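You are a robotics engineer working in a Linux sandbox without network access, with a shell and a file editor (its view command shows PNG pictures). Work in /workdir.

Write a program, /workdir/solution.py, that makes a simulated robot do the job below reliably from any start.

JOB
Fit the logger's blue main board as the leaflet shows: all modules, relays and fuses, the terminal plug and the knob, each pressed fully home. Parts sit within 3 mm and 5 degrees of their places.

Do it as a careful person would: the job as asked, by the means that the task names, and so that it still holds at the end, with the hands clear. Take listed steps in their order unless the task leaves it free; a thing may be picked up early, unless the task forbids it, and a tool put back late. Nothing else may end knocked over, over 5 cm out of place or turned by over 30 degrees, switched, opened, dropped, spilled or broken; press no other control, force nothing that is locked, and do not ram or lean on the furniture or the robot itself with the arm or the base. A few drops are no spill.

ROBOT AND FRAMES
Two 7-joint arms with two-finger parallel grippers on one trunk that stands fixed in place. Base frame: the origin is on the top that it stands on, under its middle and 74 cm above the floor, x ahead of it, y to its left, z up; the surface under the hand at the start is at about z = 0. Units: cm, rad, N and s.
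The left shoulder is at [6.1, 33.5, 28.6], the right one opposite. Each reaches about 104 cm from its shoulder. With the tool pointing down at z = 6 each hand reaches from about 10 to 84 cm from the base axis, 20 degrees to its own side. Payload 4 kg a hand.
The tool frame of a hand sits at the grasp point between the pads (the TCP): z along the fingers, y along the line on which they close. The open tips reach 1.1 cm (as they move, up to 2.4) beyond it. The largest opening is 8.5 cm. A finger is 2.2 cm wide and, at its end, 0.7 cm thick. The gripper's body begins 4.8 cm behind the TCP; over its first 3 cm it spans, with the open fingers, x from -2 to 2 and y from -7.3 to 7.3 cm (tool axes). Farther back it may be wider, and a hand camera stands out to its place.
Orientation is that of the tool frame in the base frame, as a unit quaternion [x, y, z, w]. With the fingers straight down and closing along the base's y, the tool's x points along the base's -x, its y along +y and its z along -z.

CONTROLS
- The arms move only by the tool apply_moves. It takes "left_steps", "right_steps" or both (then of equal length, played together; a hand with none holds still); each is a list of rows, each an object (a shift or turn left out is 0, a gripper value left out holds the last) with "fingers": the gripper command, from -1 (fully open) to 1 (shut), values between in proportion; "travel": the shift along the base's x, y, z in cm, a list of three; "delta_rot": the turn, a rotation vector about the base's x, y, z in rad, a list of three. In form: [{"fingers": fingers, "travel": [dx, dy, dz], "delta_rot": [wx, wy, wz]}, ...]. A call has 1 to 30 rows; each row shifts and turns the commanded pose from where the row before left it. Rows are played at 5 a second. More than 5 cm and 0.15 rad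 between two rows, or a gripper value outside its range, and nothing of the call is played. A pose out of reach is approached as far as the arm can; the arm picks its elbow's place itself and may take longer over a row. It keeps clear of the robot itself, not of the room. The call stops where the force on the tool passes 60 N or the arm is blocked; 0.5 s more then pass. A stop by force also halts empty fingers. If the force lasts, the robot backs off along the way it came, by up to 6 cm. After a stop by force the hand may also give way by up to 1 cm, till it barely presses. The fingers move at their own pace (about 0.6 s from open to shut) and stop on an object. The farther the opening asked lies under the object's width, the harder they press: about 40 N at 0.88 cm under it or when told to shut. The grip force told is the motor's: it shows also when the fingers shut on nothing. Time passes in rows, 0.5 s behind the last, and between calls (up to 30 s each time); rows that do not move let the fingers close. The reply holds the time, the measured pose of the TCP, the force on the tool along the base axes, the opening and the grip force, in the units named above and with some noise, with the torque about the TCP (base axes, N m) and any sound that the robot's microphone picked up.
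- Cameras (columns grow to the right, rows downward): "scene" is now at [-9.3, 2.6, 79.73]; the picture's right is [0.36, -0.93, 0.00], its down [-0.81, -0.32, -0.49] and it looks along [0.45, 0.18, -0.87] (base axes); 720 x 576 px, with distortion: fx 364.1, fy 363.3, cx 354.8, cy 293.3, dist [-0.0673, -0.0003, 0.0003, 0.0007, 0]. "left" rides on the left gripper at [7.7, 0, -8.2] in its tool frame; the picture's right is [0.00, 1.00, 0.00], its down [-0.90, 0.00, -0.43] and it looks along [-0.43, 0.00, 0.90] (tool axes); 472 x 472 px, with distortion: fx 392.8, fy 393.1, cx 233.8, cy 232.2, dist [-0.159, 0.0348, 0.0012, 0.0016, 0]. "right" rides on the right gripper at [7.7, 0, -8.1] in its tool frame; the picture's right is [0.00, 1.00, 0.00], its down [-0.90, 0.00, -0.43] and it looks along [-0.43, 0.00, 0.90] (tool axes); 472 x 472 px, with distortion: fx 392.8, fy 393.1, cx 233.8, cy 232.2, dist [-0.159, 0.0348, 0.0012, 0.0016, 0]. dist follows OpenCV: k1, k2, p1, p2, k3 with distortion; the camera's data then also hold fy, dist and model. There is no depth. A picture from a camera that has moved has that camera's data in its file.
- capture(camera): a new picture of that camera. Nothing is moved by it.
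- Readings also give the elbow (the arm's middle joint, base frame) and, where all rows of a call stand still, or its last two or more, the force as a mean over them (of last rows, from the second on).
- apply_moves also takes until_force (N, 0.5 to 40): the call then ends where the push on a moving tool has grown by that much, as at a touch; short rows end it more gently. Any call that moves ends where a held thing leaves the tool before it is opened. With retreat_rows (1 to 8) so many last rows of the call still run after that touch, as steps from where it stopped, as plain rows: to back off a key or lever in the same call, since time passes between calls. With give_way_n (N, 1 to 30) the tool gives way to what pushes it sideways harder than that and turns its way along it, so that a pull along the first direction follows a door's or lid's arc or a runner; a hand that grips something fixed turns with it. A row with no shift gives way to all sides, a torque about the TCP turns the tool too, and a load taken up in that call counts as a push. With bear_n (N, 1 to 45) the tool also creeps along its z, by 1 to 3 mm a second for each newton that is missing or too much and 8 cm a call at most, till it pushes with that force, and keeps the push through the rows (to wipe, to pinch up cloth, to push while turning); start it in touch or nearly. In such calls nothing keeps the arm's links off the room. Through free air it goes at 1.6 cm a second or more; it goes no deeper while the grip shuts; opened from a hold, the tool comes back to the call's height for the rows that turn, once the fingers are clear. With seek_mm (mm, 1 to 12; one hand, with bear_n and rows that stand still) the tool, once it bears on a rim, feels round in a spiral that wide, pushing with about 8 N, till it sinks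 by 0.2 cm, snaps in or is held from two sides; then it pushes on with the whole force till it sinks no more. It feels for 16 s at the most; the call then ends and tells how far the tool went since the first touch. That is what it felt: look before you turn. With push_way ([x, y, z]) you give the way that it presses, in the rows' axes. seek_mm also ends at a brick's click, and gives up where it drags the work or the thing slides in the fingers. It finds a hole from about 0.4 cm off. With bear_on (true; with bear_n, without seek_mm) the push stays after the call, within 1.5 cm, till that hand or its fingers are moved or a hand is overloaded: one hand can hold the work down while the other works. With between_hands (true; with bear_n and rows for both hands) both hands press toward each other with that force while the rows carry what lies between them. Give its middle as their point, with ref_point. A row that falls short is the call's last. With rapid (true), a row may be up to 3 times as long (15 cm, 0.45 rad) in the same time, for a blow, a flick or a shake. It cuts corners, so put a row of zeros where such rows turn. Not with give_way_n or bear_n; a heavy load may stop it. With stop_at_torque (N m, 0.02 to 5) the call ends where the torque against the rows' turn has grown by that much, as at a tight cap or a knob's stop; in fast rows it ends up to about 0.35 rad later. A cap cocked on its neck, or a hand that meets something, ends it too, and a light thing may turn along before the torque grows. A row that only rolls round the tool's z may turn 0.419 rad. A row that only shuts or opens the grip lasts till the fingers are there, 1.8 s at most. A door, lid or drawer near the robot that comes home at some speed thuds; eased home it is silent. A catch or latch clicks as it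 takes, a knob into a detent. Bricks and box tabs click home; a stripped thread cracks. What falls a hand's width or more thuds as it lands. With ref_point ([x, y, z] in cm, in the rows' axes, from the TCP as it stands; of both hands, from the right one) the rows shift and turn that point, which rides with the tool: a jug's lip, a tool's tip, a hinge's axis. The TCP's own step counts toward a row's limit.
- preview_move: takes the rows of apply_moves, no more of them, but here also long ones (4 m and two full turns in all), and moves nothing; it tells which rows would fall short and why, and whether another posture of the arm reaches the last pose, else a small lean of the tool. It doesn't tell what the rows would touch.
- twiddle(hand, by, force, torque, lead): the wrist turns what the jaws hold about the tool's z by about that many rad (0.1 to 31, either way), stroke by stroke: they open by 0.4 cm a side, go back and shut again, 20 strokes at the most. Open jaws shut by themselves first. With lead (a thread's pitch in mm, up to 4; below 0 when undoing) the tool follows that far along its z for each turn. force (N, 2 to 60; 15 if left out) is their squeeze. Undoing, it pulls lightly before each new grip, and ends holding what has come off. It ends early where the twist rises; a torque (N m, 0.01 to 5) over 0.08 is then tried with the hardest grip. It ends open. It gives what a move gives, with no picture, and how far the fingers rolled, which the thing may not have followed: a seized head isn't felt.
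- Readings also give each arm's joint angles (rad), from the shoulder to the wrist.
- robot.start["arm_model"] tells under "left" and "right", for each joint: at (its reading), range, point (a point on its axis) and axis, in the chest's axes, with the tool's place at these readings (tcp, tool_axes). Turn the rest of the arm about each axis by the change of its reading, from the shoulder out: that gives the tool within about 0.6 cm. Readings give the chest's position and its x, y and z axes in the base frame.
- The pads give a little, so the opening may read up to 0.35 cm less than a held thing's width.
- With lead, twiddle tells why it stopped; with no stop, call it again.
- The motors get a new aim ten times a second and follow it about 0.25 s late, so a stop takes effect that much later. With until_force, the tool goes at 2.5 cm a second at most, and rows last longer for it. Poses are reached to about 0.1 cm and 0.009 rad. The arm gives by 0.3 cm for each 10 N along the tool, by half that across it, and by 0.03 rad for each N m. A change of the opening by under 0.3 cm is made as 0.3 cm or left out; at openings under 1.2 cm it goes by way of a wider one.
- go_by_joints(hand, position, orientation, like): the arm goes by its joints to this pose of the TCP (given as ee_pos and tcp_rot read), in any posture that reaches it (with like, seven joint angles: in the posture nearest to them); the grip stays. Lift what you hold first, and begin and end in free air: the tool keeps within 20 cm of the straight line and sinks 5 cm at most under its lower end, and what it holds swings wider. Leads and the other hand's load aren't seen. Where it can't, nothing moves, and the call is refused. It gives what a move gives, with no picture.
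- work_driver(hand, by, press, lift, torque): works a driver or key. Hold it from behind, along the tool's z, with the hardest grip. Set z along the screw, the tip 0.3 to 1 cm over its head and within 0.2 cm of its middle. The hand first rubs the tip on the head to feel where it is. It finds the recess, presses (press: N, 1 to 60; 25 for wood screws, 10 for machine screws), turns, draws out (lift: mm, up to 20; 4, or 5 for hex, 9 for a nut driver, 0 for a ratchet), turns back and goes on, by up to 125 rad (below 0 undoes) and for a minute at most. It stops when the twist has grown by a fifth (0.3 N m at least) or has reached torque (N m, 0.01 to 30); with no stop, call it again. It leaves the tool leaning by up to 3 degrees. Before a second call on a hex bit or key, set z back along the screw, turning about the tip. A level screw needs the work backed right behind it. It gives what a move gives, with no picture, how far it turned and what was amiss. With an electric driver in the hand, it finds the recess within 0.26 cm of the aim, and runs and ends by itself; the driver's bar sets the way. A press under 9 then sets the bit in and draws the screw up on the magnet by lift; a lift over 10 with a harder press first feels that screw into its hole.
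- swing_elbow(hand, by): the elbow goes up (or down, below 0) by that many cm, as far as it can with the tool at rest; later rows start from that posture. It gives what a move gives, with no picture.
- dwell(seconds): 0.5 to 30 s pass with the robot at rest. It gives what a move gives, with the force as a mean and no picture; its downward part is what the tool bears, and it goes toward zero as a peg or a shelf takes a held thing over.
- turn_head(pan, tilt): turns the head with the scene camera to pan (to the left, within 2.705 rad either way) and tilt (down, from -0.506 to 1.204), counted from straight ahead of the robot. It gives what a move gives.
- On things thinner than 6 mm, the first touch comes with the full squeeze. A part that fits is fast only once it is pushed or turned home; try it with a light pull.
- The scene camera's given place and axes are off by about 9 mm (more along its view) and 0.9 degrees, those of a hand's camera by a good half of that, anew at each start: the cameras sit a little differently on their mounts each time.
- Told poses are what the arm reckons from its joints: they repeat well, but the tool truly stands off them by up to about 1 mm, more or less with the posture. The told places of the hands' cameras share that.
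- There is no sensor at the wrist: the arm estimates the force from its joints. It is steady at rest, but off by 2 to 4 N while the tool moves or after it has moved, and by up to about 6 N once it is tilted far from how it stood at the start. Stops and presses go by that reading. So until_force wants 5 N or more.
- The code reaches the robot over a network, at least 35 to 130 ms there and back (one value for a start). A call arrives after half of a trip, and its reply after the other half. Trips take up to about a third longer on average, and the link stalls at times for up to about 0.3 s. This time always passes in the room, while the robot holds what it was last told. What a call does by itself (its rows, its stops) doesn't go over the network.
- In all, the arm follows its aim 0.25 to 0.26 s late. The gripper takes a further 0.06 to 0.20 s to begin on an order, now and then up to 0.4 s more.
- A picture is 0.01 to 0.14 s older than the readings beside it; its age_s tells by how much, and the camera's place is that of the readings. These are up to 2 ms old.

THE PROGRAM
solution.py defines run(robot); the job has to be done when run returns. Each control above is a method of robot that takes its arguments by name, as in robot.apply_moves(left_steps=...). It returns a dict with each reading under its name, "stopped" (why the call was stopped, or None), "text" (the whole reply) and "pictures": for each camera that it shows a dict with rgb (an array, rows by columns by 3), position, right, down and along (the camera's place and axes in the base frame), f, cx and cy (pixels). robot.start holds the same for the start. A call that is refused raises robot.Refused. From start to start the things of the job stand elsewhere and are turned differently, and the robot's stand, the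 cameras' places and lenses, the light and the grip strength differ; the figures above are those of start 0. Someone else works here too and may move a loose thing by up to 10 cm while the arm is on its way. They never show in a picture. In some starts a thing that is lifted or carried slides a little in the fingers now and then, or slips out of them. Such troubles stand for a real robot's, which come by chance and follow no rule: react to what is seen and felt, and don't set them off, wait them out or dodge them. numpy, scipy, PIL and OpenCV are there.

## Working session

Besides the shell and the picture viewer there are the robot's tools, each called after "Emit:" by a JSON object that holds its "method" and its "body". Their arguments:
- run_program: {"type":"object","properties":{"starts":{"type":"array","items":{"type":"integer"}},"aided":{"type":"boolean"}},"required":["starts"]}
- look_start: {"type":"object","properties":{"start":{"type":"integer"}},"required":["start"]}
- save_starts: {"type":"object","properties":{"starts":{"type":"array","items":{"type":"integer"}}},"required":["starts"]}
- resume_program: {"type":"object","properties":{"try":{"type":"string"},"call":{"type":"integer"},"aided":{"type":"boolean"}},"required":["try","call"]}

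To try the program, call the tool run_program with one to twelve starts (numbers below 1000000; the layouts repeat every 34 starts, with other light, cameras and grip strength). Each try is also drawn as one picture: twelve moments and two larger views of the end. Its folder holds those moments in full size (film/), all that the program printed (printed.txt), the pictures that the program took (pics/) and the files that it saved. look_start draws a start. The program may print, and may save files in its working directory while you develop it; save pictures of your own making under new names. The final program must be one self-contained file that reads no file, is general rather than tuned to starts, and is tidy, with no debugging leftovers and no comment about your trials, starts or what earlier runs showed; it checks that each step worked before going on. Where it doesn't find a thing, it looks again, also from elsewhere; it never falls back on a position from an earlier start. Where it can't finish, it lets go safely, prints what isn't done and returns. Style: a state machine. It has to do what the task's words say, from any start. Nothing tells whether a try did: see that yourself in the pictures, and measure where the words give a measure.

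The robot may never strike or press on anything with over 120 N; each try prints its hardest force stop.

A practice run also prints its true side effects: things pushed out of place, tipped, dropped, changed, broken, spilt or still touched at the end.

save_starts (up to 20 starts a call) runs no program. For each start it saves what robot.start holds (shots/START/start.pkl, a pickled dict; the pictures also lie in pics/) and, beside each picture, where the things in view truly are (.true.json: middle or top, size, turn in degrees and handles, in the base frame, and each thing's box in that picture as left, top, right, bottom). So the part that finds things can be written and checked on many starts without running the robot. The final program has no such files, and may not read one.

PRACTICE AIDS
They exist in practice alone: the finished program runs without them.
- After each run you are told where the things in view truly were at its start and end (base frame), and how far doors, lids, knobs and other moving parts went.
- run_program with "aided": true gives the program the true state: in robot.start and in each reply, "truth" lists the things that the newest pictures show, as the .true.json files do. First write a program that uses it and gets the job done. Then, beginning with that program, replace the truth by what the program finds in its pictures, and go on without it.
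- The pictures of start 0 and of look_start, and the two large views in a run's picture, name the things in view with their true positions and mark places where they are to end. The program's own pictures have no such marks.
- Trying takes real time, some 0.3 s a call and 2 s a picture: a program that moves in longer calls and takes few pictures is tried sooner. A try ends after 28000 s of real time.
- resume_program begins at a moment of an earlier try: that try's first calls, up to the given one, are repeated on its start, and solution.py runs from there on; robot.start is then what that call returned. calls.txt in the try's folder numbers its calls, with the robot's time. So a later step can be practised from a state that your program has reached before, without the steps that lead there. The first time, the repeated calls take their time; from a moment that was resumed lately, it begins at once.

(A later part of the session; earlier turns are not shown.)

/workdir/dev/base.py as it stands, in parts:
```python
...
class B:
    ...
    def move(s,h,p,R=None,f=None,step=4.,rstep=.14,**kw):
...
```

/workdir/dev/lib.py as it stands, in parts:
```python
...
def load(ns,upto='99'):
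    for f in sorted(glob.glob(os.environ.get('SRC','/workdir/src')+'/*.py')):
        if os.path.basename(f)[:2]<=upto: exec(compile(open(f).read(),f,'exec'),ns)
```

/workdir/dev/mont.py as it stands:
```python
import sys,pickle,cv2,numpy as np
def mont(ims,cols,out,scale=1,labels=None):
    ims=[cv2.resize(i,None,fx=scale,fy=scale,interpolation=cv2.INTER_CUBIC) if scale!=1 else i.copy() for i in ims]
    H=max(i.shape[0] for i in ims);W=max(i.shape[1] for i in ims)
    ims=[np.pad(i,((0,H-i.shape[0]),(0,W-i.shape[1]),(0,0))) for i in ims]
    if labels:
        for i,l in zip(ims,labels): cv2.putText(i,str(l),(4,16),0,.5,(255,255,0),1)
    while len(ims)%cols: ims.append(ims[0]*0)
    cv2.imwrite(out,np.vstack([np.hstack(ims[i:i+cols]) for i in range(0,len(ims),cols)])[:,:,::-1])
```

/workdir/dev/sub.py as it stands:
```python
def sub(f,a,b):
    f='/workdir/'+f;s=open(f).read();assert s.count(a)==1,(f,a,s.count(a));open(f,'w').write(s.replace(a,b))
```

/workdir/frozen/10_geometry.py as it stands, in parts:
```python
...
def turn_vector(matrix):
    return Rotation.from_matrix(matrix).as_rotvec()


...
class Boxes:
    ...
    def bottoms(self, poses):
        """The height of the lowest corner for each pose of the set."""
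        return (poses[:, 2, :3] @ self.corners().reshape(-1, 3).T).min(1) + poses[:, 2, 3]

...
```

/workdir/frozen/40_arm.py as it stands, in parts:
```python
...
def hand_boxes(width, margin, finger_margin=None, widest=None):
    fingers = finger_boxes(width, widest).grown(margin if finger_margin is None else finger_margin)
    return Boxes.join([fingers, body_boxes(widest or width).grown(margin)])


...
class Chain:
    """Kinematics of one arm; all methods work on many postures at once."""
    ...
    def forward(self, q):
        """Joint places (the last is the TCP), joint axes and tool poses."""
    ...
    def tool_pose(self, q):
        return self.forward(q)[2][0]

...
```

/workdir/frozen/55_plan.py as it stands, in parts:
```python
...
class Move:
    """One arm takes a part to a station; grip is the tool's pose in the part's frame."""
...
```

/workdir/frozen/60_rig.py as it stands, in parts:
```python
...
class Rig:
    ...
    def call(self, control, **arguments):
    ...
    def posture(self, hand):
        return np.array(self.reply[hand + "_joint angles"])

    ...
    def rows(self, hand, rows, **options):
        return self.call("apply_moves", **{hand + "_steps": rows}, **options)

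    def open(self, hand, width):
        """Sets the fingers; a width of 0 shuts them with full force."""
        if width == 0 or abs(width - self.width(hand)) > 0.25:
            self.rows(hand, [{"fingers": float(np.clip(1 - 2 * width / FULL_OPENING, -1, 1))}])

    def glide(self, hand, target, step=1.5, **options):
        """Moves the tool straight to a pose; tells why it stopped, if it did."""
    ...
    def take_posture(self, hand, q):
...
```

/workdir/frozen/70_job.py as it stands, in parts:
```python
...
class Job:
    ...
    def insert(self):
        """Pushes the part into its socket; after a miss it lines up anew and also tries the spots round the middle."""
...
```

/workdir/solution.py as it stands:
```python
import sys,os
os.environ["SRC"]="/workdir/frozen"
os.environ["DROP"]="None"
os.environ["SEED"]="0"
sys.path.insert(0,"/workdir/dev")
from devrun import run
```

```bash
cd /workdir && cat > /tmp/t3.py <<'E'
import sys;sys.path.insert(0,'/workdir/dev')
from replay import *
O=pickle.load(open('/tmp/gbj.pkl','rb'))
ch={}
seen=set()
for o in O:
    c=ch.setdefault((o['run'],o['hand']),None) or Chain(o['model'],np.array(o['chest']));ch[(o['run'],o['hand'])]=c
    line=np.linspace(o['q0'],o['q1'],21);pl,_,T=c.forward(line)
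    z=T[:,2,3];o['sink']=min(z[0],z[-1])-z.min();o['zmin']=z.min();o['q6']=np.abs(line[:,5]).min()
    o['bot']=hand_boxes(o['w'],0).bottoms(T).min();o['dq']=np.abs(o['q1']-o['q0']).max()
    o['rot']=np.linalg.norm(turn_vector(T[-1,:3,:3]@T[0,:3,:3].T));o['tilt']=np.degrees(np.arccos(-T[[0,-1],2,2]))
    o['z']=z[[0,10,-1]];o['wz']=pl[:,5,2].min();o['dist']=np.linalg.norm(T[-1,:3,3]-T[0,:3,3])
    o['bad']=isinstance(o['res'],str) or np.abs(o['res']-o['q1']).max()>.3
    if o['bad']:
        k=(o['run'],tuple(o['q1'].round(2)))
        if k in seen: continue
        seen.add(k)
        print(o['run'],o['n'],o['hand'],'\n  ',o['q0'].round(2),'\n  ',o['q1'].round(2),'\n  ',o['res'] if isinstance(o['res'],str) else o['res'].round(2),'sink %.1f zmin %.1f q6 %.2f bot %.1f rot %.2f dist %.1f wz %.1f'%(o['sink'],o['zmin'],o['q6'],o['bot'],o['rot'],o['dist'],o['wz']),o['tilt'].round(),o['z'])
G=[o for o in O if not o['bad']]
for k in ('sink','zmin','q6','bot','rot','wz'): print(k,np.percentile([o[k] for o in G],[0,.1,1,5,50,95,99,99.9,100]).round(2))
pickle.dump(O,open('/tmp/gbj2.pkl','wb'))
E
OMP_NUM_THREADS=1 python3 /tmp/t3.py
```

```text
015_start1 192 right 
   [ 0.66 -0.1   0.13  1.81  0.45  1.12  0.3 ] 
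   [0.03 0.01 0.07 1.3  0.22 1.31 0.15] 
   [0.38 0.   0.42 1.31 0.22 1.31 0.16] sink 0.0 zmin 39.3 q6 1.12 bot 35.8 rot 0.83 dist 22.4 wz 66.2 [30. 32.] [39.29 45.79 52.5 ]
020_start12 388 left 
   [-0.35  0.05 -0.14  1.51  0.01  1.18 -0.09] 
   [ 0.16 -0.03  0.    2.22  0.02  0.86 -0.16] 
   [-0.16 -0.02 -0.31  2.21  0.01  0.86 -0.16] sink 0.0 zmin 21.6 q6 0.86 bot 20.4 rot 0.44 dist 30.9 wz 52.4 [24.  5.] [42.78 31.39 21.63]
020_start2 76 left 
   [ 2.57  0.42 -0.12  1.71  0.06  0.95 -1.56] 
   [ 2.55  0.89  0.91  1.48  0.12  0.75 -1.24] 
   it found no way there; nothing moved sink 5.3 zmin 13.7 q6 0.75 bot 12.3 rot 0.87 dist 50.9 wz 40.9 [ 3. 45.] [19.44 13.82 19.06]
021_start12 545 right 
   [ 1.34  0.79  0.06  1.84 -1.19 -0.38  0.69] 
   [ 0.97  0.56  0.15  1.92 -0.83  0.53 -0.05] 
   it found no way there; nothing moved sink 0.0 zmin 8.2 q6 0.02 bot 5.5 rot 0.94 dist 14.0 wz 30.7 [43. 24.] [ 8.21  8.92 11.31]
022_start1 219 right 
   [-2.18  0.42  2.59  1.38  0.82  1.56  0.4 ] 
   [-2.39  0.72  2.18  1.23  1.3   1.04  0.18] 
   [-2.25  0.55  1.96  1.23  1.61  1.29  0.13] sink 0.0 zmin 70.2 q6 1.04 bot 64.4 rot 1.16 dist 40.8 wz 78.6 [ 66. 128.] [70.2  86.43 97.68]
022_start1 510 right 
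   [-0.1   0.03 -1.4   0.55 -0.26  0.82 -0.26] 
   [ 0.11 -0.   -2.16  0.43 -0.37  0.46 -0.39] 
   [ 0.36 -0.02 -1.85  0.41 -0.45  0.48 -0.38] sink 0.0 zmin 104.3 q6 0.46 bot 95.6 rot 1.17 dist 44.8 wz 97.5 [103. 130.] [104.33 112.45 119.13]
022_start31 369 left 
   [1.24 0.75 0.29 1.76 0.33 1.18 0.28] 
   [1.25 0.75 0.34 1.74 0.33 1.17 0.69] 
   [1.24 0.75 0.3  1.76 0.33 1.18 0.35] sink 0.0 zmin 11.3 q6 1.17 bot 8.3 rot 0.37 dist 1.6 wz 34.8 [41. 40.] [11.25 11.44 11.65]
023_start5 290 left 
   [0.45 0.14 0.22 1.45 0.04 1.12 0.63] 
   [-0.3  -0.01  0.07  1.08 -0.05  1.42  0.23] 
   [ 0.03 -0.02  0.4   1.08 -0.04  1.43  0.23] sink 0.0 zmin 41.3 q6 1.12 bot 38.5 rot 1.01 dist 33.7 wz 69.4 [25. 38.] [41.33 51.51 61.45]
023_start5 465 right 
   [ 1.09 -0.02 -0.35  1.57  0.28  1.67  0.09] 
   [ 0.27  0.01 -0.16  1.21  0.11  1.65  0.14] 
   [ 0.57 -0.    0.14  1.22  0.11  1.65  0.14] sink 0.0 zmin 41.6 q6 1.65 bot 39.1 rot 0.99 dist 29.1 wz 71.2 [17. 17.] [41.64 46.24 51.87]
023_start5 585 right 
   [ 1.22  0.22 -1.32  2.33  0.73  0.74  0.9 ] 
   [ 0.85 -0.57 -1.27  1.41  0.33  0.49  0.12] 
   [ 0.9  -0.39 -1.5   1.4   0.89  0.63 -0.27] sink 0.0 zmin 18.0 q6 0.49 bot 15.8 rot 1.71 dist 61.3 wz 47.6 [17. 89.] [17.98 42.69 71.87]
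023_start5 938 left 
   [ 0.36 -0.06 -0.07  1.39 -0.03  1.44  0.75] 
   [-0.43 -0.    0.04  1.   -0.15  1.53  0.41] 
   [-0.08 -0.02  0.39  1.02 -0.14  1.52  0.41] sink 0.0 zmin 49.4 q6 1.44 bot 46.9 rot 1.19 dist 36.2 wz 78.2 [21. 36.] [49.36 56.02 62.77]
024_start6 375 left 
   [ 1.15  0.29 -0.84  1.27  0.21  1.38 -0.09] 
   [ 0.71 -0.45 -0.44  1.15 -0.06  1.51  0.41] 
   it found no way there; nothing moved sink 0.0 zmin 42.6 q6 1.38 bot 41.1 rot 0.76 dist 35.4 wz 72.3 [16. 51.] [42.58 57.1  69.73]
024_start6 679 left 
   [ 0.1   0.12 -0.01  2.16  0.34  0.98 -1.12] 
   [-0.59 -0.    0.    2.25  0.25  0.97 -1.08] 
   [-0.27 -0.01  0.33  2.26  0.26  0.97 -1.08] sink 0.0 zmin 20.2 q6 0.97 bot 17.9 rot 0.73 dist 17.0 wz 49.9 [17. 12.] [20.25 20.49 20.63]
025_start10 38 right 
   [-0.27  0.06 -0.1   1.44 -0.05  1.29  0.17] 
   [ 0.31 -0.01  0.04  2.08 -0.11  1.09  0.36] 
   [-0.05 -0.   -0.32  2.07 -0.11  1.09  0.35] sink 0.0 zmin 25.0 q6 1.09 bot 23.4 rot 0.69 dist 31.3 wz 55.8 [21.  6.] [44.12 33.79 25.  ]
025_start10 113 right 
   [-0.21 -0.13 -0.29  1.08  0.78  0.72 -0.26] 
   [ 0.09 -0.4  -0.67  1.38  1.55 -0.09 -0.52] 
   it found no way there; nothing moved sink 0.0 zmin 90.6 q6 0.01 bot 83.9 rot 1.42 dist 58.4 wz 82.0 [ 94. 117.] [90.63 99.85 95.91]
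025_start8 75 right 
   [-0.01  0.06  0.04  2.22  0.06  0.84 -0.37] 
   [-0.75  0.02  0.    2.27  0.28  0.9  -0.95] 
   [-0.35  0.01  0.41  2.28  0.28  0.9  -0.94] sink 0.0 zmin 19.2 q6 0.84 bot 17.6 rot 1.16 dist 23.3 wz 50.0 [ 3. 13.] [19.24 19.37 19.73]
025_start8 356 right 
   [-0.04 -0.16 -0.79  0.73  0.67  1.08 -0.64] 
   [ 0.53 -0.43 -1.61  0.65  1.38  0.68 -1.3 ] 
   it found no way there; nothing moved sink 0.0 zmin 96.9 q6 0.68 bot 90.4 rot 1.58 dist 72.0 wz 88.6 [ 93. 138.] [ 96.86 108.69 111.73]
025_start8 547 left 
   [ 0.27 -0.21 -0.42  0.92 -0.25  0.7  -0.02] 
   [ 0.79 -0.54 -0.84  1.06 -0.45 -0.12 -0.05] 
   it found no way there; nothing moved sink 0.0 zmin 97.3 q6 0.00 bot 89.8 rot 1.29 dist 62.2 wz 86.8 [ 98. 143.] [ 97.27 107.93 111.4 ]
025_start9 475 left 
   [-0.51  0.11  0.12  0.81 -0.03  1.49  0.02] 
   [0.24 0.02 0.05 1.53 0.25 1.16 0.68] 
   [-0.08  0.02 -0.27  1.52  0.26  1.16  0.67] sink 0.0 zmin 44.1 q6 1.16 bot 40.8 rot 1.48 dist 37.4 wz 71.3 [42. 28.] [66.14 55.16 44.14]
025_start9 723 right 
   [ 0.18  0.12 -0.02  0.8   0.01  1.5  -0.  ] 
   [ 1.17  0.51 -0.22  0.62  0.05  0.63  0.77] 
   it found no way there; nothing moved sink 0.0 zmin 66.0 q6 0.63 bot 64.5 rot 1.73 dist 71.8 wz 79.1 [41. 80.] [66.04 69.68 73.65]
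025_start9 725 right 
   [ 0.58  0.06 -0.27  1.23  0.48  1.55 -0.17] 
   [ 1.21 -0.   -0.27  1.66  0.93  1.6  -0.32] 
   [ 0.91  0.   -0.56  1.65  0.93  1.6  -0.31] sink 0.1 zmin 49.6 q6 1.55 bot 45.0 rot 0.69 dist 11.8 wz 68.0 [31. 54.] [52.75 50.06 49.72]
026_start11 393 right 
   [ 1.43  0.6  -0.41  1.83  0.79  1.28  0.16] 
   [ 1.15  0.35 -0.53  1.51  0.18  1.24  0.53] 
   it found no way there; nothing moved sink 0.0 zmin 16.1 q6 1.24 bot 13.5 rot 0.70 dist 18.9 wz 41.1 [36.  5.] [16.13 21.16 30.03]
026_start11 760 left 
   [ 1.38  0.89  0.27  1.63  0.74 -0.37  0.77] 
   [ 1.32  0.88  0.3   1.54  1.65 -0.46  1.68] 
   it found no way there; nothing moved sink 0.0 zmin 8.9 q6 0.37 bot 6.3 rot 1.76 dist 3.8 wz 30.1 [51. 40.] [10.77 10.37  8.86]
026_start11 762 left 
   [ 1.38  0.89  0.27  1.63  0.74 -0.37  0.77] 
   [ 1.32  0.91  0.29  1.48  1.71 -0.45  1.6 ] 
   it found no way there; nothing moved sink 0.0 zmin 8.3 q6 0.37 bot 5.8 rot 1.76 dist 3.0 wz 30.1 [51. 40.] [10.77 10.09  8.33]
026_start14 73 right 
   [ 0.21 -0.   -0.07  2.24  0.12  0.88 -1.43] 
   [ 0.73 -0.02  0.    2.25  0.09  0.97 -2.36] 
   [ 0.42 -0.02 -0.3   2.25  0.09  0.96 -2.35] sink 0.0 zmin 20.4 q6 0.88 bot 19.1 rot 0.49 dist 11.3 wz 51.2 [5. 5.] [20.39 20.42 20.5 ]
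026_start14 467 right 
   [-0.02  0.48  0.18  2.34 -1.55 -0.34  0.48] 
   [-0.53  0.45  0.33  2.12 -0.76  0.66 -0.4 ] 
   it found no way there; nothing moved sink 0.3 zmin 9.1 q6 0.01 bot 6.0 rot 0.88 dist 4.0 wz 36.0 [31. 17.] [ 9.41  9.38 10.93]
026_start14 470 right 
   [-0.02  0.44  0.17  2.33 -1.7  -0.36  0.64] 
   [-0.48  0.44  0.32  2.27 -1.25  0.43  0.16] 
   it found no way there; nothing moved sink 0.5 zmin 9.6 q6 0.00 bot 6.5 rot 0.74 dist 2.4 wz 37.4 [31. 23.] [10.82  9.65 10.13]
sink [0.   0.   0.   0.   0.   0.08 0.6  2.38 5.19]
zmin [  6.01   6.05   6.7    7.33  12.15  52.27  70.5   96.25 103.4 ]
q6 [0.   0.   0.   0.3  0.89 1.48 1.64 1.79 1.91]
bot [ 3.45  3.54  4.14  4.87  9.66 49.61 67.53 89.65 95.15]
rot [0.   0.   0.05 0.19 0.77 1.49 1.77 2.29 3.14]
wz [17.53 20.43 23.44 30.95 41.17 78.29 89.39 96.87 98.79]/tmp/t3.py:11: RuntimeWarning: invalid value encountered in arccos
  o['rot']=np.linalg.norm(turn_vector(T[-1,:3,:3]@T[0,:3,:3].T));o['tilt']=np.degrees(np.arccos(-T[[0,-1],2,2]))
```

```bash
cd /workdir && cat src/55_plan.py
```

```text
# ---------------------------------------------------------------------------- planning grips and transfers

GAPE = 1.0          # how much wider than a part the fingers open
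STANDOFF = 5.5      # the hand comes and goes straight from this far above a part
STEEPEST = 1.15     # the farthest that the tool leans from straight down
HANDLING = 2.0      # the cost of setting a part down on the way
EASY = 3.0          # a move that costs less isn't worth improving
SLACK = 0.2         # by so much a measured place may eat into the room that was planned round the hand
CAMERA_LINE = unit(np.array([-7.7, 0, 9.5]))
FINGERS_DOWN = turn(EY * np.pi)
RELEASES = [turn(EX * roll) @ turn(EY * lean) @ FINGERS_DOWN
            for roll in (0, -0.3, 0.3, -0.6, 0.6) for lean in np.linspace(-1.35, 1.35, 19)]


@dataclass
class Move:
    """One arm takes a part to a station; grip is the tool's pose in the part's frame."""
    hand: str
    grip: np.ndarray
    width: float
    postures: tuple
    end: Station
    cost: float
    key: tuple = None
    rough: bool = False


def approaches(clasps, count):
    """So many ways to come at each clasp: for each way its clasp, and the tool pose with the tips at its middle."""
    held, tools = [], []
    for clasp_, angle, side in itertools.product(clasps, np.arange(count) * 2 * np.pi / count, (1, -1)):
        along = level(angle)
        rotation = np.array([np.cross(side * EZ, along), side * EZ, along]).T
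        held.append(clasp_)
        tools.append(clasp_.frame @ pose(rotation, -along * tip_reach(clasp_.width)))
    return held, np.array(tools)


class Planner:
    """Chooses arm, grip and stations for one part; spaces hold everything but that part."""

    def __init__(self, kind, spaces, postures, table, banned=(), rough=()):
        self.kind, self.spaces, self.now, self.table, self.banned = kind, spaces, postures, table, banned
        self.boxes = next(iter(spaces.values())).boxes
        self.clasps, self.tools = approaches([*kind.clasps, *rough], 36 if rough else 72)
        self.awkward, self.reach = lru_cache(None)(self._awkward), lru_cache(None)(self._reach)

    def _awkward(self, station):
        """The cost of each approach at a station (inf where the hand can't be there)."""
        tools = station.place @ self.tools
        lean, roll = np.arccos(np.clip(-tools[:, 2, 2], -1, 1)), np.abs(tools[:, 2, 1])
        cost = 0.9 * lean ** 2 + 0.4 * lean + 3 * roll + 0.5 * np.array([clasp_.dislike for clasp_ in self.clasps])
        if station.where == "board":
            cost += 0.8 * lean + 0.5 * np.abs(np.arccos(np.clip(-tools[:, 2, :3] @ CAMERA_LINE, -1, 1)) - 0.7)
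        cost[(lean > STEEPEST) | (roll > 0.65)] = np.inf
        open_ = np.nonzero(np.isfinite(cost))[0]
        if len(open_):
            gaps = self.boxes.near(station.place[:3, 3], 25).clearance(tools[open_], body_boxes(3.0), 1.5)
            cost[open_] += np.where(gaps > -0.4, 0.25 * (1.5 - gaps), np.inf)
        return cost

    def _reach(self, station, index, hand):
        """Postures above a station from which an arm can make an approach, with their strain."""
        tool, space = station.place @ self.tools[index], self.spaces[hand]
        if space.hand_gap(tool, body_boxes(3.0))[0] < -0.4:
            return np.empty((0, 7)), np.empty(0)
        return space.postures([raised(tool, STANDOFF), tool], hand_boxes(3.0, 0.3))

    def pads(self, index, stations):
        """Slides the pads over a clasp as far as the surroundings allow: the best grip and its cost."""
        clasp_, tool, margin = self.clasps[index], self.tools[index], self.kind.margin
        middle = clasp_.frame[:3, 3]
        around = Boxes.join([self.kind.model.solid.grown(-0.04)]
                            + [self.boxes.moved(inverse(station.place)).near(middle, 7) for station in stations])
        fingers = finger_boxes(clasp_.width + 2 * margin, clasp_.width + GAPE).grown(margin)
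        steps = np.linspace(-0.96, 0.96, 25)
        face = carry(clasp_.frame, np.array(list(itertools.product(steps, steps, [0]))) * clasp_.half)
        across, along = ((face - middle) @ tool[:3, :3])[:, [0, 2]].T
        shifts = np.linspace(-1.2, 1.2, 17)

        def grips(depths):
            out = np.tile(tool, (len(shifts), 1, 1))
            out[:, :3, 3] += np.outer(shifts, tool[:3, 0]) + np.outer(depths, tool[:3, 2])
            return out

        clear, blocked = np.full(len(shifts), along.min()), np.full(len(shifts), min(along.max(), 2.6 + along.min()))
        for _ in range(7):
            depths = (clear + blocked) / 2
            free = around.clearance(grips(depths), fingers, 0.01) > 0
            clear, blocked = np.where(free, depths, clear), np.where(free, blocked, depths)
        covered = (np.abs(across - shifts[:, None]) < 1.1) & (along < clear[:, None])
        area = covered.mean(1) * 4 * clasp_.half[0] * clasp_.half[1]
        centres = covered @ face / np.maximum(covered.sum(1), 1)[:, None]
        off_axis = np.abs((centres * (1, 1, 0)) @ np.cross(EZ, tool[:3, 1]))
        cost = 0.6 / np.sqrt(area + 1e-6) + 0.6 * off_axis + 0.1 * np.abs(shifts)
        best = cost.argmin()
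        return (grips(clear)[best], cost[best]) if area[best] > 0.06 else (None, np.inf)

    def passage(self, hand, station, grip, width, slack=0.0):
        """The standoff from which the open hand has a straight way to a grip: above it, else aslant; or None."""
        tool, shape = station.place @ grip, hand_boxes(width, 0.3 - slack, 0.02 - slack, width + GAPE)
        own, jaws = self.kind.model.solid.moved(station.place), hand_boxes(width + GAPE, -0.05 - slack)
        sideways = unit(np.cross(tool[:3, 1], EZ))
        slants = [np.cross(sideways, tool[:3, 1]) + sideways * slope for slope in (0, 0.4, -0.4, 0.9, -0.9, 1.6, -1.6)]
        heights = (0, 0.3, 0.7, 1.2, 2, 3.5, STANDOFF)
        for way in [EZ] if station.where == "board" else [EZ, *slants]:
            tools = np.array([pose(place=way / way[2] * height) @ tool for height in heights])
            if own.clearance(tools[1:], jaws).min() > 0 and self.spaces[hand].hand_gap(tools, shape).min() > 0:
                return tools[-1]
        return None

    def transfer(self, start, end, limit=np.inf):
        """The cheapest move between two stations that costs less than the limit, or None."""
        best, costs = None, self.awkward(start) + self.awkward(end) + end.cost
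        for index in np.argsort(costs)[:90]:
            if costs[index] + 1.2 >= limit or (best and costs[index] > costs.min() + 1.5 + 0.2 * best.cost):
                break
            grip, width = None, self.clasps[index].width
            for hand in self.spaces:
                if (hand, index) in self.banned or not all(len(self.reach(s, index, hand)[0]) for s in (start, end)):
                    continue
                (first, first_strain), (last, last_strain) = (self.reach(s, index, hand) for s in (start, end))
                first_cost = first_strain + 0.4 * effort(first, self.now[hand])
                pairs = first_cost[:, None] + effort(first[:, None], last) + last_strain
                if costs[index] + pairs.min() + 0.2 >= limit:
                    continue
                if grip is None:
                    grip, grip_cost = self.pads(index, (start, end))
                if grip is None:
                    break
                cost = costs[index] + pairs.min() + grip_cost
                if cost < limit and all(self.passage(hand, s, grip, width) is not None for s in (start, end)):
                    a, b = np.unravel_index(pairs.argmin(), pairs.shape)
                    best, limit = Move(hand, grip, width, (first[a], last[b]), end, cost, (hand, index)), cost
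        return best

    def cheapest(self, start, ends, limit=np.inf):
        best = None
        for end in ends:
            if not best or best.cost > EASY:
                best = self.transfer(start, end, best.cost if best else limit) or best
        return best

    def free_spots(self, start, goal, count):
        """Roomy points of the table, not far off the way between two points, with their costs."""
        spots = CELLS[::2, ::2][self.table.inset(CELLS[::2, ::2]) > 12]
        room = self.boxes[1:].distance(spots + 0.3 * EZ).min(1) - self.kind.model.radius
        tall = next(iter(self.spaces.values())).large.distance(spots + 5 * EZ).min(1)
        bases = np.array([np.linalg.norm((spots - space.chain.shoulder)[:, :2], axis=1)
                          for space in self.spaces.values()])
        cost = (0.012 * (np.linalg.norm(spots - start, axis=1) + np.linalg.norm(spots - goal, axis=1))
                + 0.15 * np.maximum(7 - room, 0) + 0.04 * np.maximum(18 - tall, 0)
                + 0.015 * np.maximum(np.abs(bases - 48) - 12, 0).sum(0) + 0.05 * np.maximum(22 - bases.min(0), 0)
                + 0.05 * np.maximum(22 - np.linalg.norm(spots, axis=1), 0))
        cost[(room < 3) | (bases.min(0) < 13) | (np.linalg.norm(spots, axis=1) < 14)] = np.inf
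        cost -= cost.min()
        for _ in range(count):
            best = cost.argmin()
            if np.isfinite(cost[best]):
                yield spots[best], cost[best]
                cost = np.where(np.linalg.norm(spots - spots[best], axis=1) < 11, np.inf, cost)

    def detour(self, start, goals, limit):
        """The first of two moves by way of the table, where the part is set upright, or else as it lies now."""
        best, sides = None, [up for up in self.kind.sides if up[2] > 0.99]
        sides += [up for up in [self.kind.nearest_side(start.place[2, :3])] if abs(up[2]) < 0.4]
        spots = list(self.free_spots(start.place[:3, 3], goals[0].place[:3, 3], 6 if limit == np.inf else 2))
        for up, (spot, cost) in itertools.product(sides, spots):
            places = [self.kind.model.laid(turn(EZ * yaw) @ lifting(up), *spot[:2]) for yaw in EIGHTHS]
            stations = [Station(place, "table", cost + 1 - up[2]) for place in places]
            firsts = [self.transfer(start, station, limit - HANDLING - 2) for station in stations]
            for first in sorted(filter(None, firsts), key=lambda move: move.cost)[:4]:
                second = self.cheapest(first.end, goals, limit - HANDLING - first.cost)
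                if second:
                    best, limit = first, first.cost + HANDLING + second.cost
            if best:
                break
        return best

    def plan(self, start, goals):
        """The next move toward one of the goals: straight there, or by way of the table; else None."""
        best = self.cheapest(start, goals)
        if best and best.cost < 2 * HANDLING + 3:
            return best
        return self.detour(start, goals, best.cost if best else np.inf) or best

    def releases(self, grip, width):
        """Ways to let a held part go on the table, the best first: cost, the part's rotation, its height to fall."""
        model, shape = self.kind.model, hand_boxes(width, 0.4, 0.03, width + GAPE)
        rotations = np.array([*map(lifting, self.kind.all_sides), *(tool @ grip[:3, :3].T for tool in RELEASES)])
        places = np.array([pose(rotation) for rotation in rotations])
        tools, ups = places @ grip, rotations[:, 2]
        falls = np.maximum(model.solid.bottoms(places) - shape.bottoms(tools), 0)
        landings = self.kind.landing(unit(ups[:, None] + 0.1 * CORNERS[[0, 3, 5, 6]]).reshape(-1, 3)).reshape(-1, 4, 3)
        tilts, topples = np.arccos(landings[..., 2].clip(-1, 1)), np.linalg.norm(landings - ups[:, None], axis=2)
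        costs = (4 * tilts + 2 * topples).mean(1) + falls + 0.5 * falls ** 2
        costs += 1 + tools[:, 2, 2] + np.abs(tools[:, 2, 1])
        costs[tools[:, 2, 2] > -0.2] = np.inf
        return [(costs[k], rotations[k], falls[k]) for k in np.argsort(costs)[:12]]

    def set_aside(self, hand, place, grip, width, firsts=None):
        """A move that takes a gripped part to the open table and leaves it as near to upright as it can; or None."""
        firsts = np.array([self.now[hand]]) if firsts is None else firsts
        spots = list(self.free_spots(place[:3, 3], place[:3, 3], 5))
        for (_, rotation, fall), (spot, _) in itertools.product(self.releases(grip, width), spots):
            moves = []
            for yaw in EIGHTHS:
                station = Station(self.kind.model.laid(turn(EZ * yaw) @ rotation, *spot[:2], fall))
                tool = station.place @ grip
                lasts, strain = self.spaces[hand].postures([raised(tool, STANDOFF), tool], hand_boxes(3.0, 0.3))
                if len(lasts) and self.passage(hand, station, grip, width, SLACK / 2) is not None:
                    pairs = 1.7 * effort(firsts[:, None], lasts) + strain
                    a, b = np.unravel_index(pairs.argmin(), pairs.shape)
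                    moves.append(Move(hand, grip, width, (firsts[a], lasts[b]), station, pairs.min()))
            if moves:
                return min(moves, key=lambda move: move.cost)
        return None

    def tumble(self, start):
        """A move that takes the part by any grip and sets it aside; chance keeps it from being the same each time."""
        costs, options = self.awkward(start), []
        for index in np.nonzero(np.isfinite(costs))[0]:
            grip, cost = self.pads(index, (start,))
            if grip is not None:
                release = self.releases(grip, self.clasps[index].width)[0][0]
                options.append((0.5 * costs[index] + cost + release + RANDOM.random(), index, grip))
        for (_, index, grip), hand in itertools.product(sorted(options), RANDOM.permutation(HANDS).tolist()):
            clasp_, (firsts, strain) = self.clasps[index], self.reach(start, index, hand)
            if len(firsts) and self.passage(hand, start, grip, clasp_.width) is not None:
                move = self.set_aside(hand, start.place, grip, clasp_.width, firsts[strain < strain.min() + 0.7])
                if move:
                    return replace(move, rough=clasp_.rough)
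        return None
```

```bash
cd /workdir && cat src/50_world.py
```

```text
# ---------------------------------------------------------------------------- what is where

TABLE_TOP = Boxes.of([(-200, 200, -200, 200, -20, 0)])
SURE, LIKELY = 0.58, 0.4    # scores of sightings
NEAR_BOARD = looseness(np.eye(4), (0.3, 0.3, 0.1), (0.004, 0.004, 0.02))
STILL_THERE = looseness(np.eye(4), (0.2, 0.2, 0.07), (0.001, 0.001, 0.1))
STILL_PROPPED = looseness(np.eye(4), (0.15, 0.15, 0.15), (0.01, 0.01, 0.03))


@dataclass(eq=False)
class Station:
    """A pose in which a part rests: on the "table", "propped" up, or at a socket of the "board"."""
    place: np.ndarray
    where: str = "table"
    cost: float = 0.0
    socket: np.ndarray = None


@dataclass(eq=False)
class Thing:
    """A thing at a place; lead is how sure it is that it doesn't lie the other way round."""
    kind: Kind
    place: np.ndarray
    where: str = "table"
    checked: bool = False
    lead: float = 0.0

    @property
    def middle(self):
        return carry(self.place, self.kind.model.middle)

    @property
    def solid(self):
        return self.kind.model.solid.moved(self.place)

    def overlaps(self, other, depth):
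        return self.solid.clearance(np.eye(4)[None], other.solid)[0] < -depth


def resting(kind, place):
    """The nearest pose in which a thing rests on the table, if it is near enough to be that; else None."""
    up, middle = place[2, :3], carry(place, kind.model.middle)
    side = kind.nearest_side(up)
    if kind.rolls:
        place = place @ flat_pose(0, 0, heading(up) - heading(side))
        up = place[2, :3]
    laid = kind.model.laid(lifting(place[:3, :3] @ side) @ place[:3, :3], *middle[:2])
    slant, lift = np.arccos(min(side @ up, 1)), middle[2] - carry(laid, kind.model.middle)[2]
    return laid if slant < 0.04 + 0.16 / kind.model.radius and lift < 0.45 else None


class World:
    """The room, the board with the steps that are fitted, the loose things, and where looking may pay."""

    def __init__(self):
        self.table = self.leaflet = self.board = self.overview = None
        self.walls, self.felt, self.loose, self.fitted = Boxes(), Boxes(), [], set()
        self.leaflet_margin, self.changes = 3.5, []
        self.interest = np.zeros(CELLS.shape[:2], np.float32)

    def seat(self, step):
        return self.board @ SEATS[step]

    def assembly(self):
        """The board and what is fitted on it."""
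        board = [] if self.board is None else [Thing(BOARD_KIND, self.board)]
        return board + [Thing(KINDS[STEPS[step][0]], self.seat(step)) for step in sorted(self.fitted)]

    def things(self, without=None):
        return self.assembly() + [thing for thing in self.loose if thing is not without]

    def of_kind(self, kind):
        return [thing for thing in self.loose if thing.kind is kind]

    def wanted(self):
        """The kinds that should lie about, each as many times as it should."""
        return [KINDS["stand"], *(KINDS[name] for step, (name, _, _) in enumerate(STEPS) if step not in self.fitted)]

    def missing(self):
        return [kind for kind in dict.fromkeys(self.wanted()) if len(self.of_kind(kind)) < self.wanted().count(kind)]

    def leaflet_box(self, margin):
        return Boxes() if self.leaflet is None else LEAFLET.moved(self.leaflet).grown(margin)

    def obstacles(self, without=None):
        return Boxes.join([TABLE_TOP, MAST, self.walls, self.felt, self.leaflet_box(self.leaflet_margin),
                           *(thing.solid for thing in self.things(without))])

    def note_obstacle(self, point):
        self.felt = Boxes.join([self.felt, Boxes.of([(-0.5, 0.5, -0.5, 0.5, 0, 0.5)]).moved(flat_pose(*point[:2], 0))])

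    def goals(self, step):
        return [Station(self.seat(step) @ twin, "board", 0, SEATS[step] @ twin) for twin in KINDS[STEPS[step][0]].twins]

    def seen(self, picture, leaflet=True):
        """The pixels that show the table top or things on it."""
        hidden = np.zeros(picture.size[::-1], np.uint8)
        paint_boxes(hidden, picture, Boxes.join([picture.blind, self.leaflet_box(0.8) if leaflet else Boxes()]), 1)
        paint_balls(hidden, picture, picture.limbs, 1)
        return (hidden == 0) & self.table.mask(picture, 1.0)

    def masked(self, picture, without=None):
        """The picture without what the known things hide."""
        return picture.behind(*(thing.solid for thing in self.things(without)))

    def evidence(self, picture, without=None):
        return Evidence(picture, self.seen(picture), self.things(without))

    def place_leaflet(self, picture, lead=12):
        seen = self.seen(picture.behind(BOARD.hull.grown(0.7).moved(self.board)), leaflet=False)
        self.leaflet = find_leaflet(picture, seen, self.table, self.board, self.leaflet, lead)

    def place_board(self, picture):
        """Looks for the board all over a picture; returns the sighting if it is there."""
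        evidence = Evidence(picture, self.seen(picture, leaflet=False))
        found = [search([evidence], BOARD_KIND, point, ON_TABLE) for point in evidence.seeds(BOARD_KIND, DECK, 2)]
        best = max(found, key=lambda sighting: sighting.merit, default=None)
        if best is None or best.gain < 300:
            return None
        self.board = best.place
        return best

    def note_spots(self, pictures):
        """Makes what the head camera can't explain worth a look, and in a lesser way what it can't see."""
        views = [self.evidence(picture) for picture in pictures]
        strange = np.max([lookup(view.picture, cv2.erode(view.strange, np.ones((2, 2), np.uint8)), CELLS + 0.7 * EZ)
                          for view in views], axis=0)
        hidden = ~np.any([lookup(view.picture, view.seen, CELLS) for view in views], axis=0)
        near = np.linalg.norm(CELLS - self.board[:3, 3], axis=2) < 52
        free = Boxes.join([MAST, self.leaflet_box(0.5)]).distance(CELLS).min(1).reshape(hidden.shape) > 0
        self.interest = ((strange.clip(0, 1) * (0.1 + near) + 0.02 * hidden * near + 0.001 + 0.002 * near)
                         * free * (self.table.inset(CELLS) > 3)).astype(np.float32)

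    def note_changes(self, picture):
        """Compares a head picture with the last one: what has turned up unexplained is worth a look."""
        before, fitted = self.overview or (picture, self.fitted)
        self.overview = picture, set(self.fitted)
        known = np.zeros(picture.size[::-1], np.uint8)
        newly = [Thing(KINDS[STEPS[step][0]], self.seat(step)) for step in self.fitted - fitted]
        paint_boxes(known, picture, Boxes.join(thing.solid.grown(0.6) for thing in self.loose + newly), 1)
        change = (np.abs(picture.smooth - before.smooth) / (np.minimum(picture.smooth, before.smooth) + 40)).max(2)
        fresh = ((cv2.blur(change, (3, 3)) > 0.25) & ~mat_mask(picture) & (known == 0)
                 & self.seen(picture) & self.seen(before))
        count, _, stats, middles = cv2.connectedComponentsWithStats(widened(fresh, 1).astype(np.uint8))
        for index in np.argsort(stats[1:count, cv2.CC_STAT_AREA]) + 1:
            if 30 < stats[index, cv2.CC_STAT_AREA] < 1500:
                point = picture.on_plane(middles[index], SOCKET_TOP)[0]
                self.changes.insert(0, point if self.on_board(point) else picture.on_plane(middles[index], 0.8)[0])
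                self.hint(self.changes[0], 3, 2.0)

    def hint(self, point, reach, worth=0.1):
        self.interest += worth * (np.linalg.norm((CELLS - point)[..., :2], axis=2) < reach)

    def best_spot(self, least):
        """The point of the table most worth a look, unless none is worth the least."""
        worth = cv2.GaussianBlur(self.interest, (0, 0), 6) * 226
        return CELLS[np.unravel_index(worth.argmax(), worth.shape)] if worth.max() > least else None

    def tick_off(self, point, picture=None):
        self.interest[np.linalg.norm(CELLS - point, axis=2) < 9] *= 0.3
        if picture is not None:
            inner = cv2.erode(self.seen(picture).astype(np.uint8), np.ones((41, 41), np.uint8), borderValue=0)
            self.interest[(lookup(picture, inner, CELLS) > 0) & (np.linalg.norm(CELLS - picture.eye, axis=2) < 45)] = 0

    def forget(self, thing):
        if thing in self.loose:
            self.loose.remove(thing)

    def plain(self, picture, point):
        """Whether a picture looks down on a point from near enough to judge what lies there."""
        way = picture.eye - point
        return np.linalg.norm(way) < 48 and unit(way)[2] > 0.55 and picture.shows(point, 8)[0]

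    def recheck(self, view, busy):
        """Forgets the loose things that are gone from a view and corrects the others; returns the doubted ones."""
        doubted = []
        for thing in [thing for thing in self.loose if thing is not busy and self.plain(view.picture, thing.middle)]:
            if view.judge(thing.kind, thing.place).in_view > 0.95:
                sighting = examine([view], thing.kind, thing.place, ON_TABLE)
                if sighting.quality < 0 and sighting.fit.support < 0.45:
                    self.forget(thing)
                    self.hint(thing.middle, 11)
                elif sighting.score > SURE and not thing.checked:
                    thing.place = sighting.place
                elif sighting.score < LIKELY and not thing.checked:
                    doubted.append(thing)
        return doubted

    def observe(self, picture, busy=None):
        """Checks the loose things in a picture, but for a busy one, and adds new ones, which may oust doubted ones."""
        seen, board = self.seen(picture), BOARD.hull.moved(self.board)
        doubted = self.recheck(Evidence(picture, seen, self.assembly()), busy)
        evidence = Evidence(picture, seen, [thing for thing in self.things() if thing not in doubted])
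        found = [search([evidence], kind, point, ON_TABLE) for kind in dict.fromkeys(self.wanted())
                 for point in evidence.seeds(kind, 0.8, 3) if self.plain(picture, point) and board.distance(point) > 0]
        for sighting in sorted(found, key=lambda sighting: -sighting.merit):
            thing = Thing(sighting.kind, sighting.place)
            rivals = [other for other in self.things() if thing.overlaps(other, 0.25)]
            if sighting.score > SURE and all(rival in doubted for rival in rivals):
                self.loose = [other for other in self.loose if other not in rivals] + [thing]

    def on_board(self, point):
        return BOARD.hull.moved(self.board).distance(point)[0, 0] < 1.5

    def suspects(self, picture, kind, anywhere):
        """Points in a picture where a kind of part may lie although it doesn't show as lying flat on the table."""
        self.changes = [point for point in self.changes if not any(
            np.linalg.norm(point - thing.middle) < thing.kind.model.radius for thing in self.loose)]
        coloured = [point for point in self.evidence(picture).seeds(kind, 1.2, 3, 1.0)
                    if anywhere or not (self.on_board(point) or self.leaflet_box(2.0).distance(point).min() < 0)]
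        return [point for point in self.changes + coloured if self.plain(picture, point)]

    def confirm(self, part, picture):
        """Whether a part is still in its place; the place is then made to suit this picture."""
        view = self.evidence(picture, part)
        sighting = examine([view], part.kind, part.place, STILL_THERE if part.where == "table" else STILL_PROPPED)
        quality = view.judge(part.kind, sighting.place).quality
        if sighting.fit.support < 0.5 and (quality < 0 or sighting.fit.support + quality < 0.45):
            return False
        part.place = sighting.place
        return True

    def settle(self, part, step, pictures):
        """Tells what a measured part rests on."""
        part.checked, part.where, laid = True, "propped", resting(part.kind, part.place)
        part.place = raised(part.place, max(-part.solid.bottom(), 0))
        if laid is not None:
            flat = Thing(part.kind, fit_pose(pictures, part.kind.model, laid, ON_TABLE, (4, 3, 2, 2)).place)
            if not any(flat.overlaps(other, 0.2) for other in self.things(part)):
                part.place, part.where = flat.place, "table"
        for station in self.goals(step):
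            off = difference(part.place, station.place, station.place[:3, 3])
            if np.hypot(*off[:2]) < 0.3 and off[2] < part.kind.lead - 0.25 and np.linalg.norm(off[3:]) < 0.27:
                part.where = station.where

    def sight_board(self, picture):
        """The board's pose as a close picture shows it, or None; a board that has shifted is followed."""
        picture = picture.behind(*(thing.solid.grown(0.1) for thing in self.loose))
        model = assembled(frozenset(self.fitted))
        fit = fit_pose([picture], model, self.board, NEAR_BOARD, (7, 4, 3, 2))
        if fit.support < 0.5:
            fit = max((fit_pose([picture], model, self.board @ flat_pose(x, y, 0), NEAR_BOARD, (10, 7, 4, 3, 2))
                       for x in (-0.6, 0, 0.6) for y in (-0.6, 0, 0.6)), key=lambda fit: fit.support)
        if fit.support < 0.42 or fit.count < 50:
            return None
        if np.abs(carry(fit.place, BOARD.low) - carry(self.board, BOARD.low))[:2].max() > 0.25:
            self.board = flattened(fit.place)
        return fit.place

    def register(self, picture):
        """Makes a close picture's camera suit the board's place; tells whether the board shows there."""
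        shown = self.sight_board(picture)
        if shown is not None:
            picture.pose = self.board @ inverse(shown) @ picture.pose
        return shown is not None

    def height_over_seat(self, step, picture, part=None):
        """How far above its home a slanting picture shows a step's part in its socket, or None if it isn't there."""
        kind, seat = KINDS[STEPS[step][0]], self.seat(step)
        others = [thing for thing in self.things(part) if not np.allclose(thing.place, seat)]
        view = Evidence(picture.behind(BOARD.solid.moved(self.board).grown(-0.1), *(t.solid for t in others[1:])),
                        self.seen(picture), others)
        prior = looseness(seat, (0.02, 0.02, 0.5), (0.03, 0.03, 0.02))
        found = [examine([view], kind, raised(seat, share * kind.lead), prior, backdrop=None) for share in (0, 0.5, 1)]
        best = max(found, key=lambda sighting: sighting.fit.support)
        there = best.fit.support > 0.5 and best.fit.count > 25 and best.gain > -0.8 * kind.model.radius ** 2
        return (best.place - seat)[2, 3] if there else None

    def measure(self, part, pictures):
        """Fits a part freely in several pictures; returns the sighting, and its lead over the part's double."""
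        kind, views = part.kind, [self.evidence(picture, part) for picture in pictures]
        sighting = examine(views, kind, part.place, ANYWHERE)
        if sighting.score < 0.7:
            points = [min(view.seeds(kind, part.middle[2], 3), key=lambda point: np.linalg.norm(point - part.middle),
                          default=part.middle) for view in views]
            eyes = np.array([picture.eye for picture in pictures])
            other = search(views, kind, crossing(eyes, unit(points - eyes)), ANYWHERE)
            sighting = max(sighting, other, key=lambda sighting: sighting.merit)
        if kind.double is None:
            return sighting, np.inf
        double = examine(views, kind, sighting.place @ kind.double, ANYWHERE)
        lead = lead_over_double(views, kind, sighting.place, double.place)
        for sign, found in ((1, sighting), (-1, double)):
            lead += sign * part.lead * (np.linalg.norm(difference(found.place, part.place)[3:]) < 0.6)
        return (sighting, lead) if lead > 0 else (double, -lead)
```

```bash
cd /workdir && cat dev/sub.py dev/res.sh && cat > /tmp/e.py <<'E'
import sys;sys.path.insert(0,'/workdir/dev')
from sub import sub
sub('60_rig','''    def take_posture(self, hand, q):
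        tool = self.chains[hand].tool_pose(q)
        stopped = self.call("go_by_joints", hand=hand, position=tool[:3, 3].tolist(), like=q.tolist(),
                            orientation=Rotation.from_matrix(tool[:3, :3]).as_quat().tolist())
        if stopped:
''','''    def take_posture(self, hand, q, splits=2):
        """Goes to a posture by the joints; a leg that is refused is split, and its pieces at last are made by rows."""
        tool, stopped = self.chains[hand].tool_pose(q), None
        try:
            stopped = self.call("go_by_joints", hand=hand, position=tool[:3, 3].tolist(), like=q.tolist(),
                                orientation=Rotation.from_matrix(tool[:3, :3]).as_quat().tolist())
        except Unreachable:
            if splits:
                for goal in ((self.posture(hand) + q) / 2, q):
                    self.take_posture(hand, goal, splits - 1)
            else:
                stopped = self.glide(hand, tool)
        if stopped:
''')
sub('55_plan','''                    moves.append(Move(hand, grip, width, (firsts[a], lasts[b]), station, pairs.min()))
''','''                    moves.append(Move(hand, grip, width, (firsts[a], lasts[b]), station, pairs.min() + RANDOM.random()))
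''')
E
python3 /tmp/e.py; awk 'length>120' src/*.py
```

```text
def sub(f,a,b):
    f='/workdir/'+f;s=open(f).read();assert s.count(a)==1,(f,a,s.count(a));open(f,'w').write(s.replace(a,b))
#!/bin/sh
# res.sh RUNFOLDER CALL STATE ["python edit lines"]
rm -rf /workdir/frozen; cp -r /workdir/src /workdir/frozen
cat > /workdir/solution.py <<X
import sys,os;sys.path.insert(0,'/workdir/dev');os.environ['SRC']='/workdir/frozen'
from devrun import *
import devrun
def edit(job):
    for k,v in World().__dict__.items(): job.world.__dict__.setdefault(k,v)
    $4
def run(robot):
    devrun.T0=time.time();resume(robot,'/workdir/runs/$1',$2,'$3',edit)
XTraceback (most recent call last):
  File "/tmp/e.py", line 3, in <module>
    sub('60_rig','''    def take_posture(self, hand, q):
    ~~~^^^^^^^^^^^^^^^^^^^^^^^^^^^^^^^^^^^^^^^^^^^^^^^^^
            tool = self.chains[hand].tool_pose(q)
            ^^^^^^^^^^^^^^^^^^^^^^^^^^^^^^^^^^^^^
    ...<15 lines>...
            if stopped:
            ^^^^^^^^^^^
    ''')
    ^^^^
  File "/workdir/dev/sub.py", line 2, in sub
    f='/workdir/'+f;s=open(f).read();assert s.count(a)==1,(f,a,s.count(a));open(f,'w').write(s.replace(a,b))
                      ~~~~^^^
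FileNotFoundError: [Errno 2] No such file or directory: '/workdir/60_rig'
```

```bash
cd /workdir && python3 - <<'E'
s=open('/tmp/e.py').read()
s=s.replace("'60_rig'","'src/60_rig.py'")
s=s[:s.index("sub('55_plan'")]+"sub('src/55_plan.py','return min(moves, key=lambda move: move.cost)','return min(moves, key=lambda move: move.cost + RANDOM.random())')\n"
exec(s)
E
awk 'length>120' src/*.py; sh dev/res.sh 026_start11 758 carry; sed -n 1,12p runs/026_start11/calls.txt; grep -n "^758\|^ *758" runs/026_start11/calls.txt
```

```text
1 1.7 s turn_head
2 1.8 s capture
3 4.1 s turn_head
4 4.2 s capture
5 5.9 s turn_head
6 6.0 s capture
7 13.0 s go_by_joints
8 16.1 s go_by_joints
9 19.3 s go_by_joints
10 22.5 s go_by_joints
11 25.7 s go_by_joints
12 28.9 s go_by_joints
758:758 1568.5 s go_by_joints
```

Emit:
{"method": "resume_program", "body": {"try": "026_start11", "call": 758, "aided": true}}

```text
start 11: the program ran to its end; ended at 3985 s after 1116 calls; force stops 0; side effects: none; picture: runs/027_start11/film.png
truly, at the start (base frame, cm): blue main board middle [31.0, -1.5, 2.1], turned -91.0 degrees; display module middle [8.7, 13.4, 0.9], turned 138.0 degrees; controller module middle [44.1, 17.3, 0.9], turned -32.0 degrees; red driver module middle [12.3, 4.6, 1.4], turned -43.0 degrees; purple shunt module middle [12.6, -18.8, 1.0], turned -52.0 degrees; orange relay middle [35.3, -27.4, 1.1], turned 15.0 degrees; red blade fuse middle [19.0, 13.7, 0.2], turned -78.0 degrees; blue blade fuse middle [40.5, 31.9, 0.2], turned 35.0 degrees; green terminal plug middle [42.7, -34.0, 0.8], turned -179.0 degrees; silver knob middle [28.3, -26.3, 0.9], turned -172.0 degrees; logger leaflet middle [53.2, -9.4, 13.3], turned -84.0 degrees;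 fuse stand middle [27.5, 26.5, 0.6], turned -90.0 degrees
truly, at the end (base frame, cm): blue main board middle [31.0, -1.5, 2.1], turned -91.0 degrees; display module middle [34.9, 4.6, 3.0], turned -91.0 degrees; controller module middle [29.7, 5.2, 3.0], turned -91.0 degrees; red driver module middle [34.7, -3.0, 3.4], turned -91.0 degrees; purple shunt module middle [29.6, -2.2, 3.0], turned -91.0 degrees; orange relay middle [30.6, -8.7, 4.0], turned -92.0 degrees; orange relay middle [35.0, -8.7, 4.0], turned -91.0 degrees; red blade fuse middle [25.8, 7.2, 3.2], turned 89.0 degrees; blue blade fuse middle [27.0, 3.6, 2.2], turned -91.0 degrees; green terminal plug middle [25.7, -2.2, 3.2], turned -91.0 degrees; silver knob middle [26.4, -9.0, 3.9], turned -15.0 degrees
Not fitted: blue fuse (it can't be made out).SUMMARY calls 1874 pics 1871 t 3985 real 963 (robot 776) fitted 9 setbacks 7:inspect:an't be made out x15;
```

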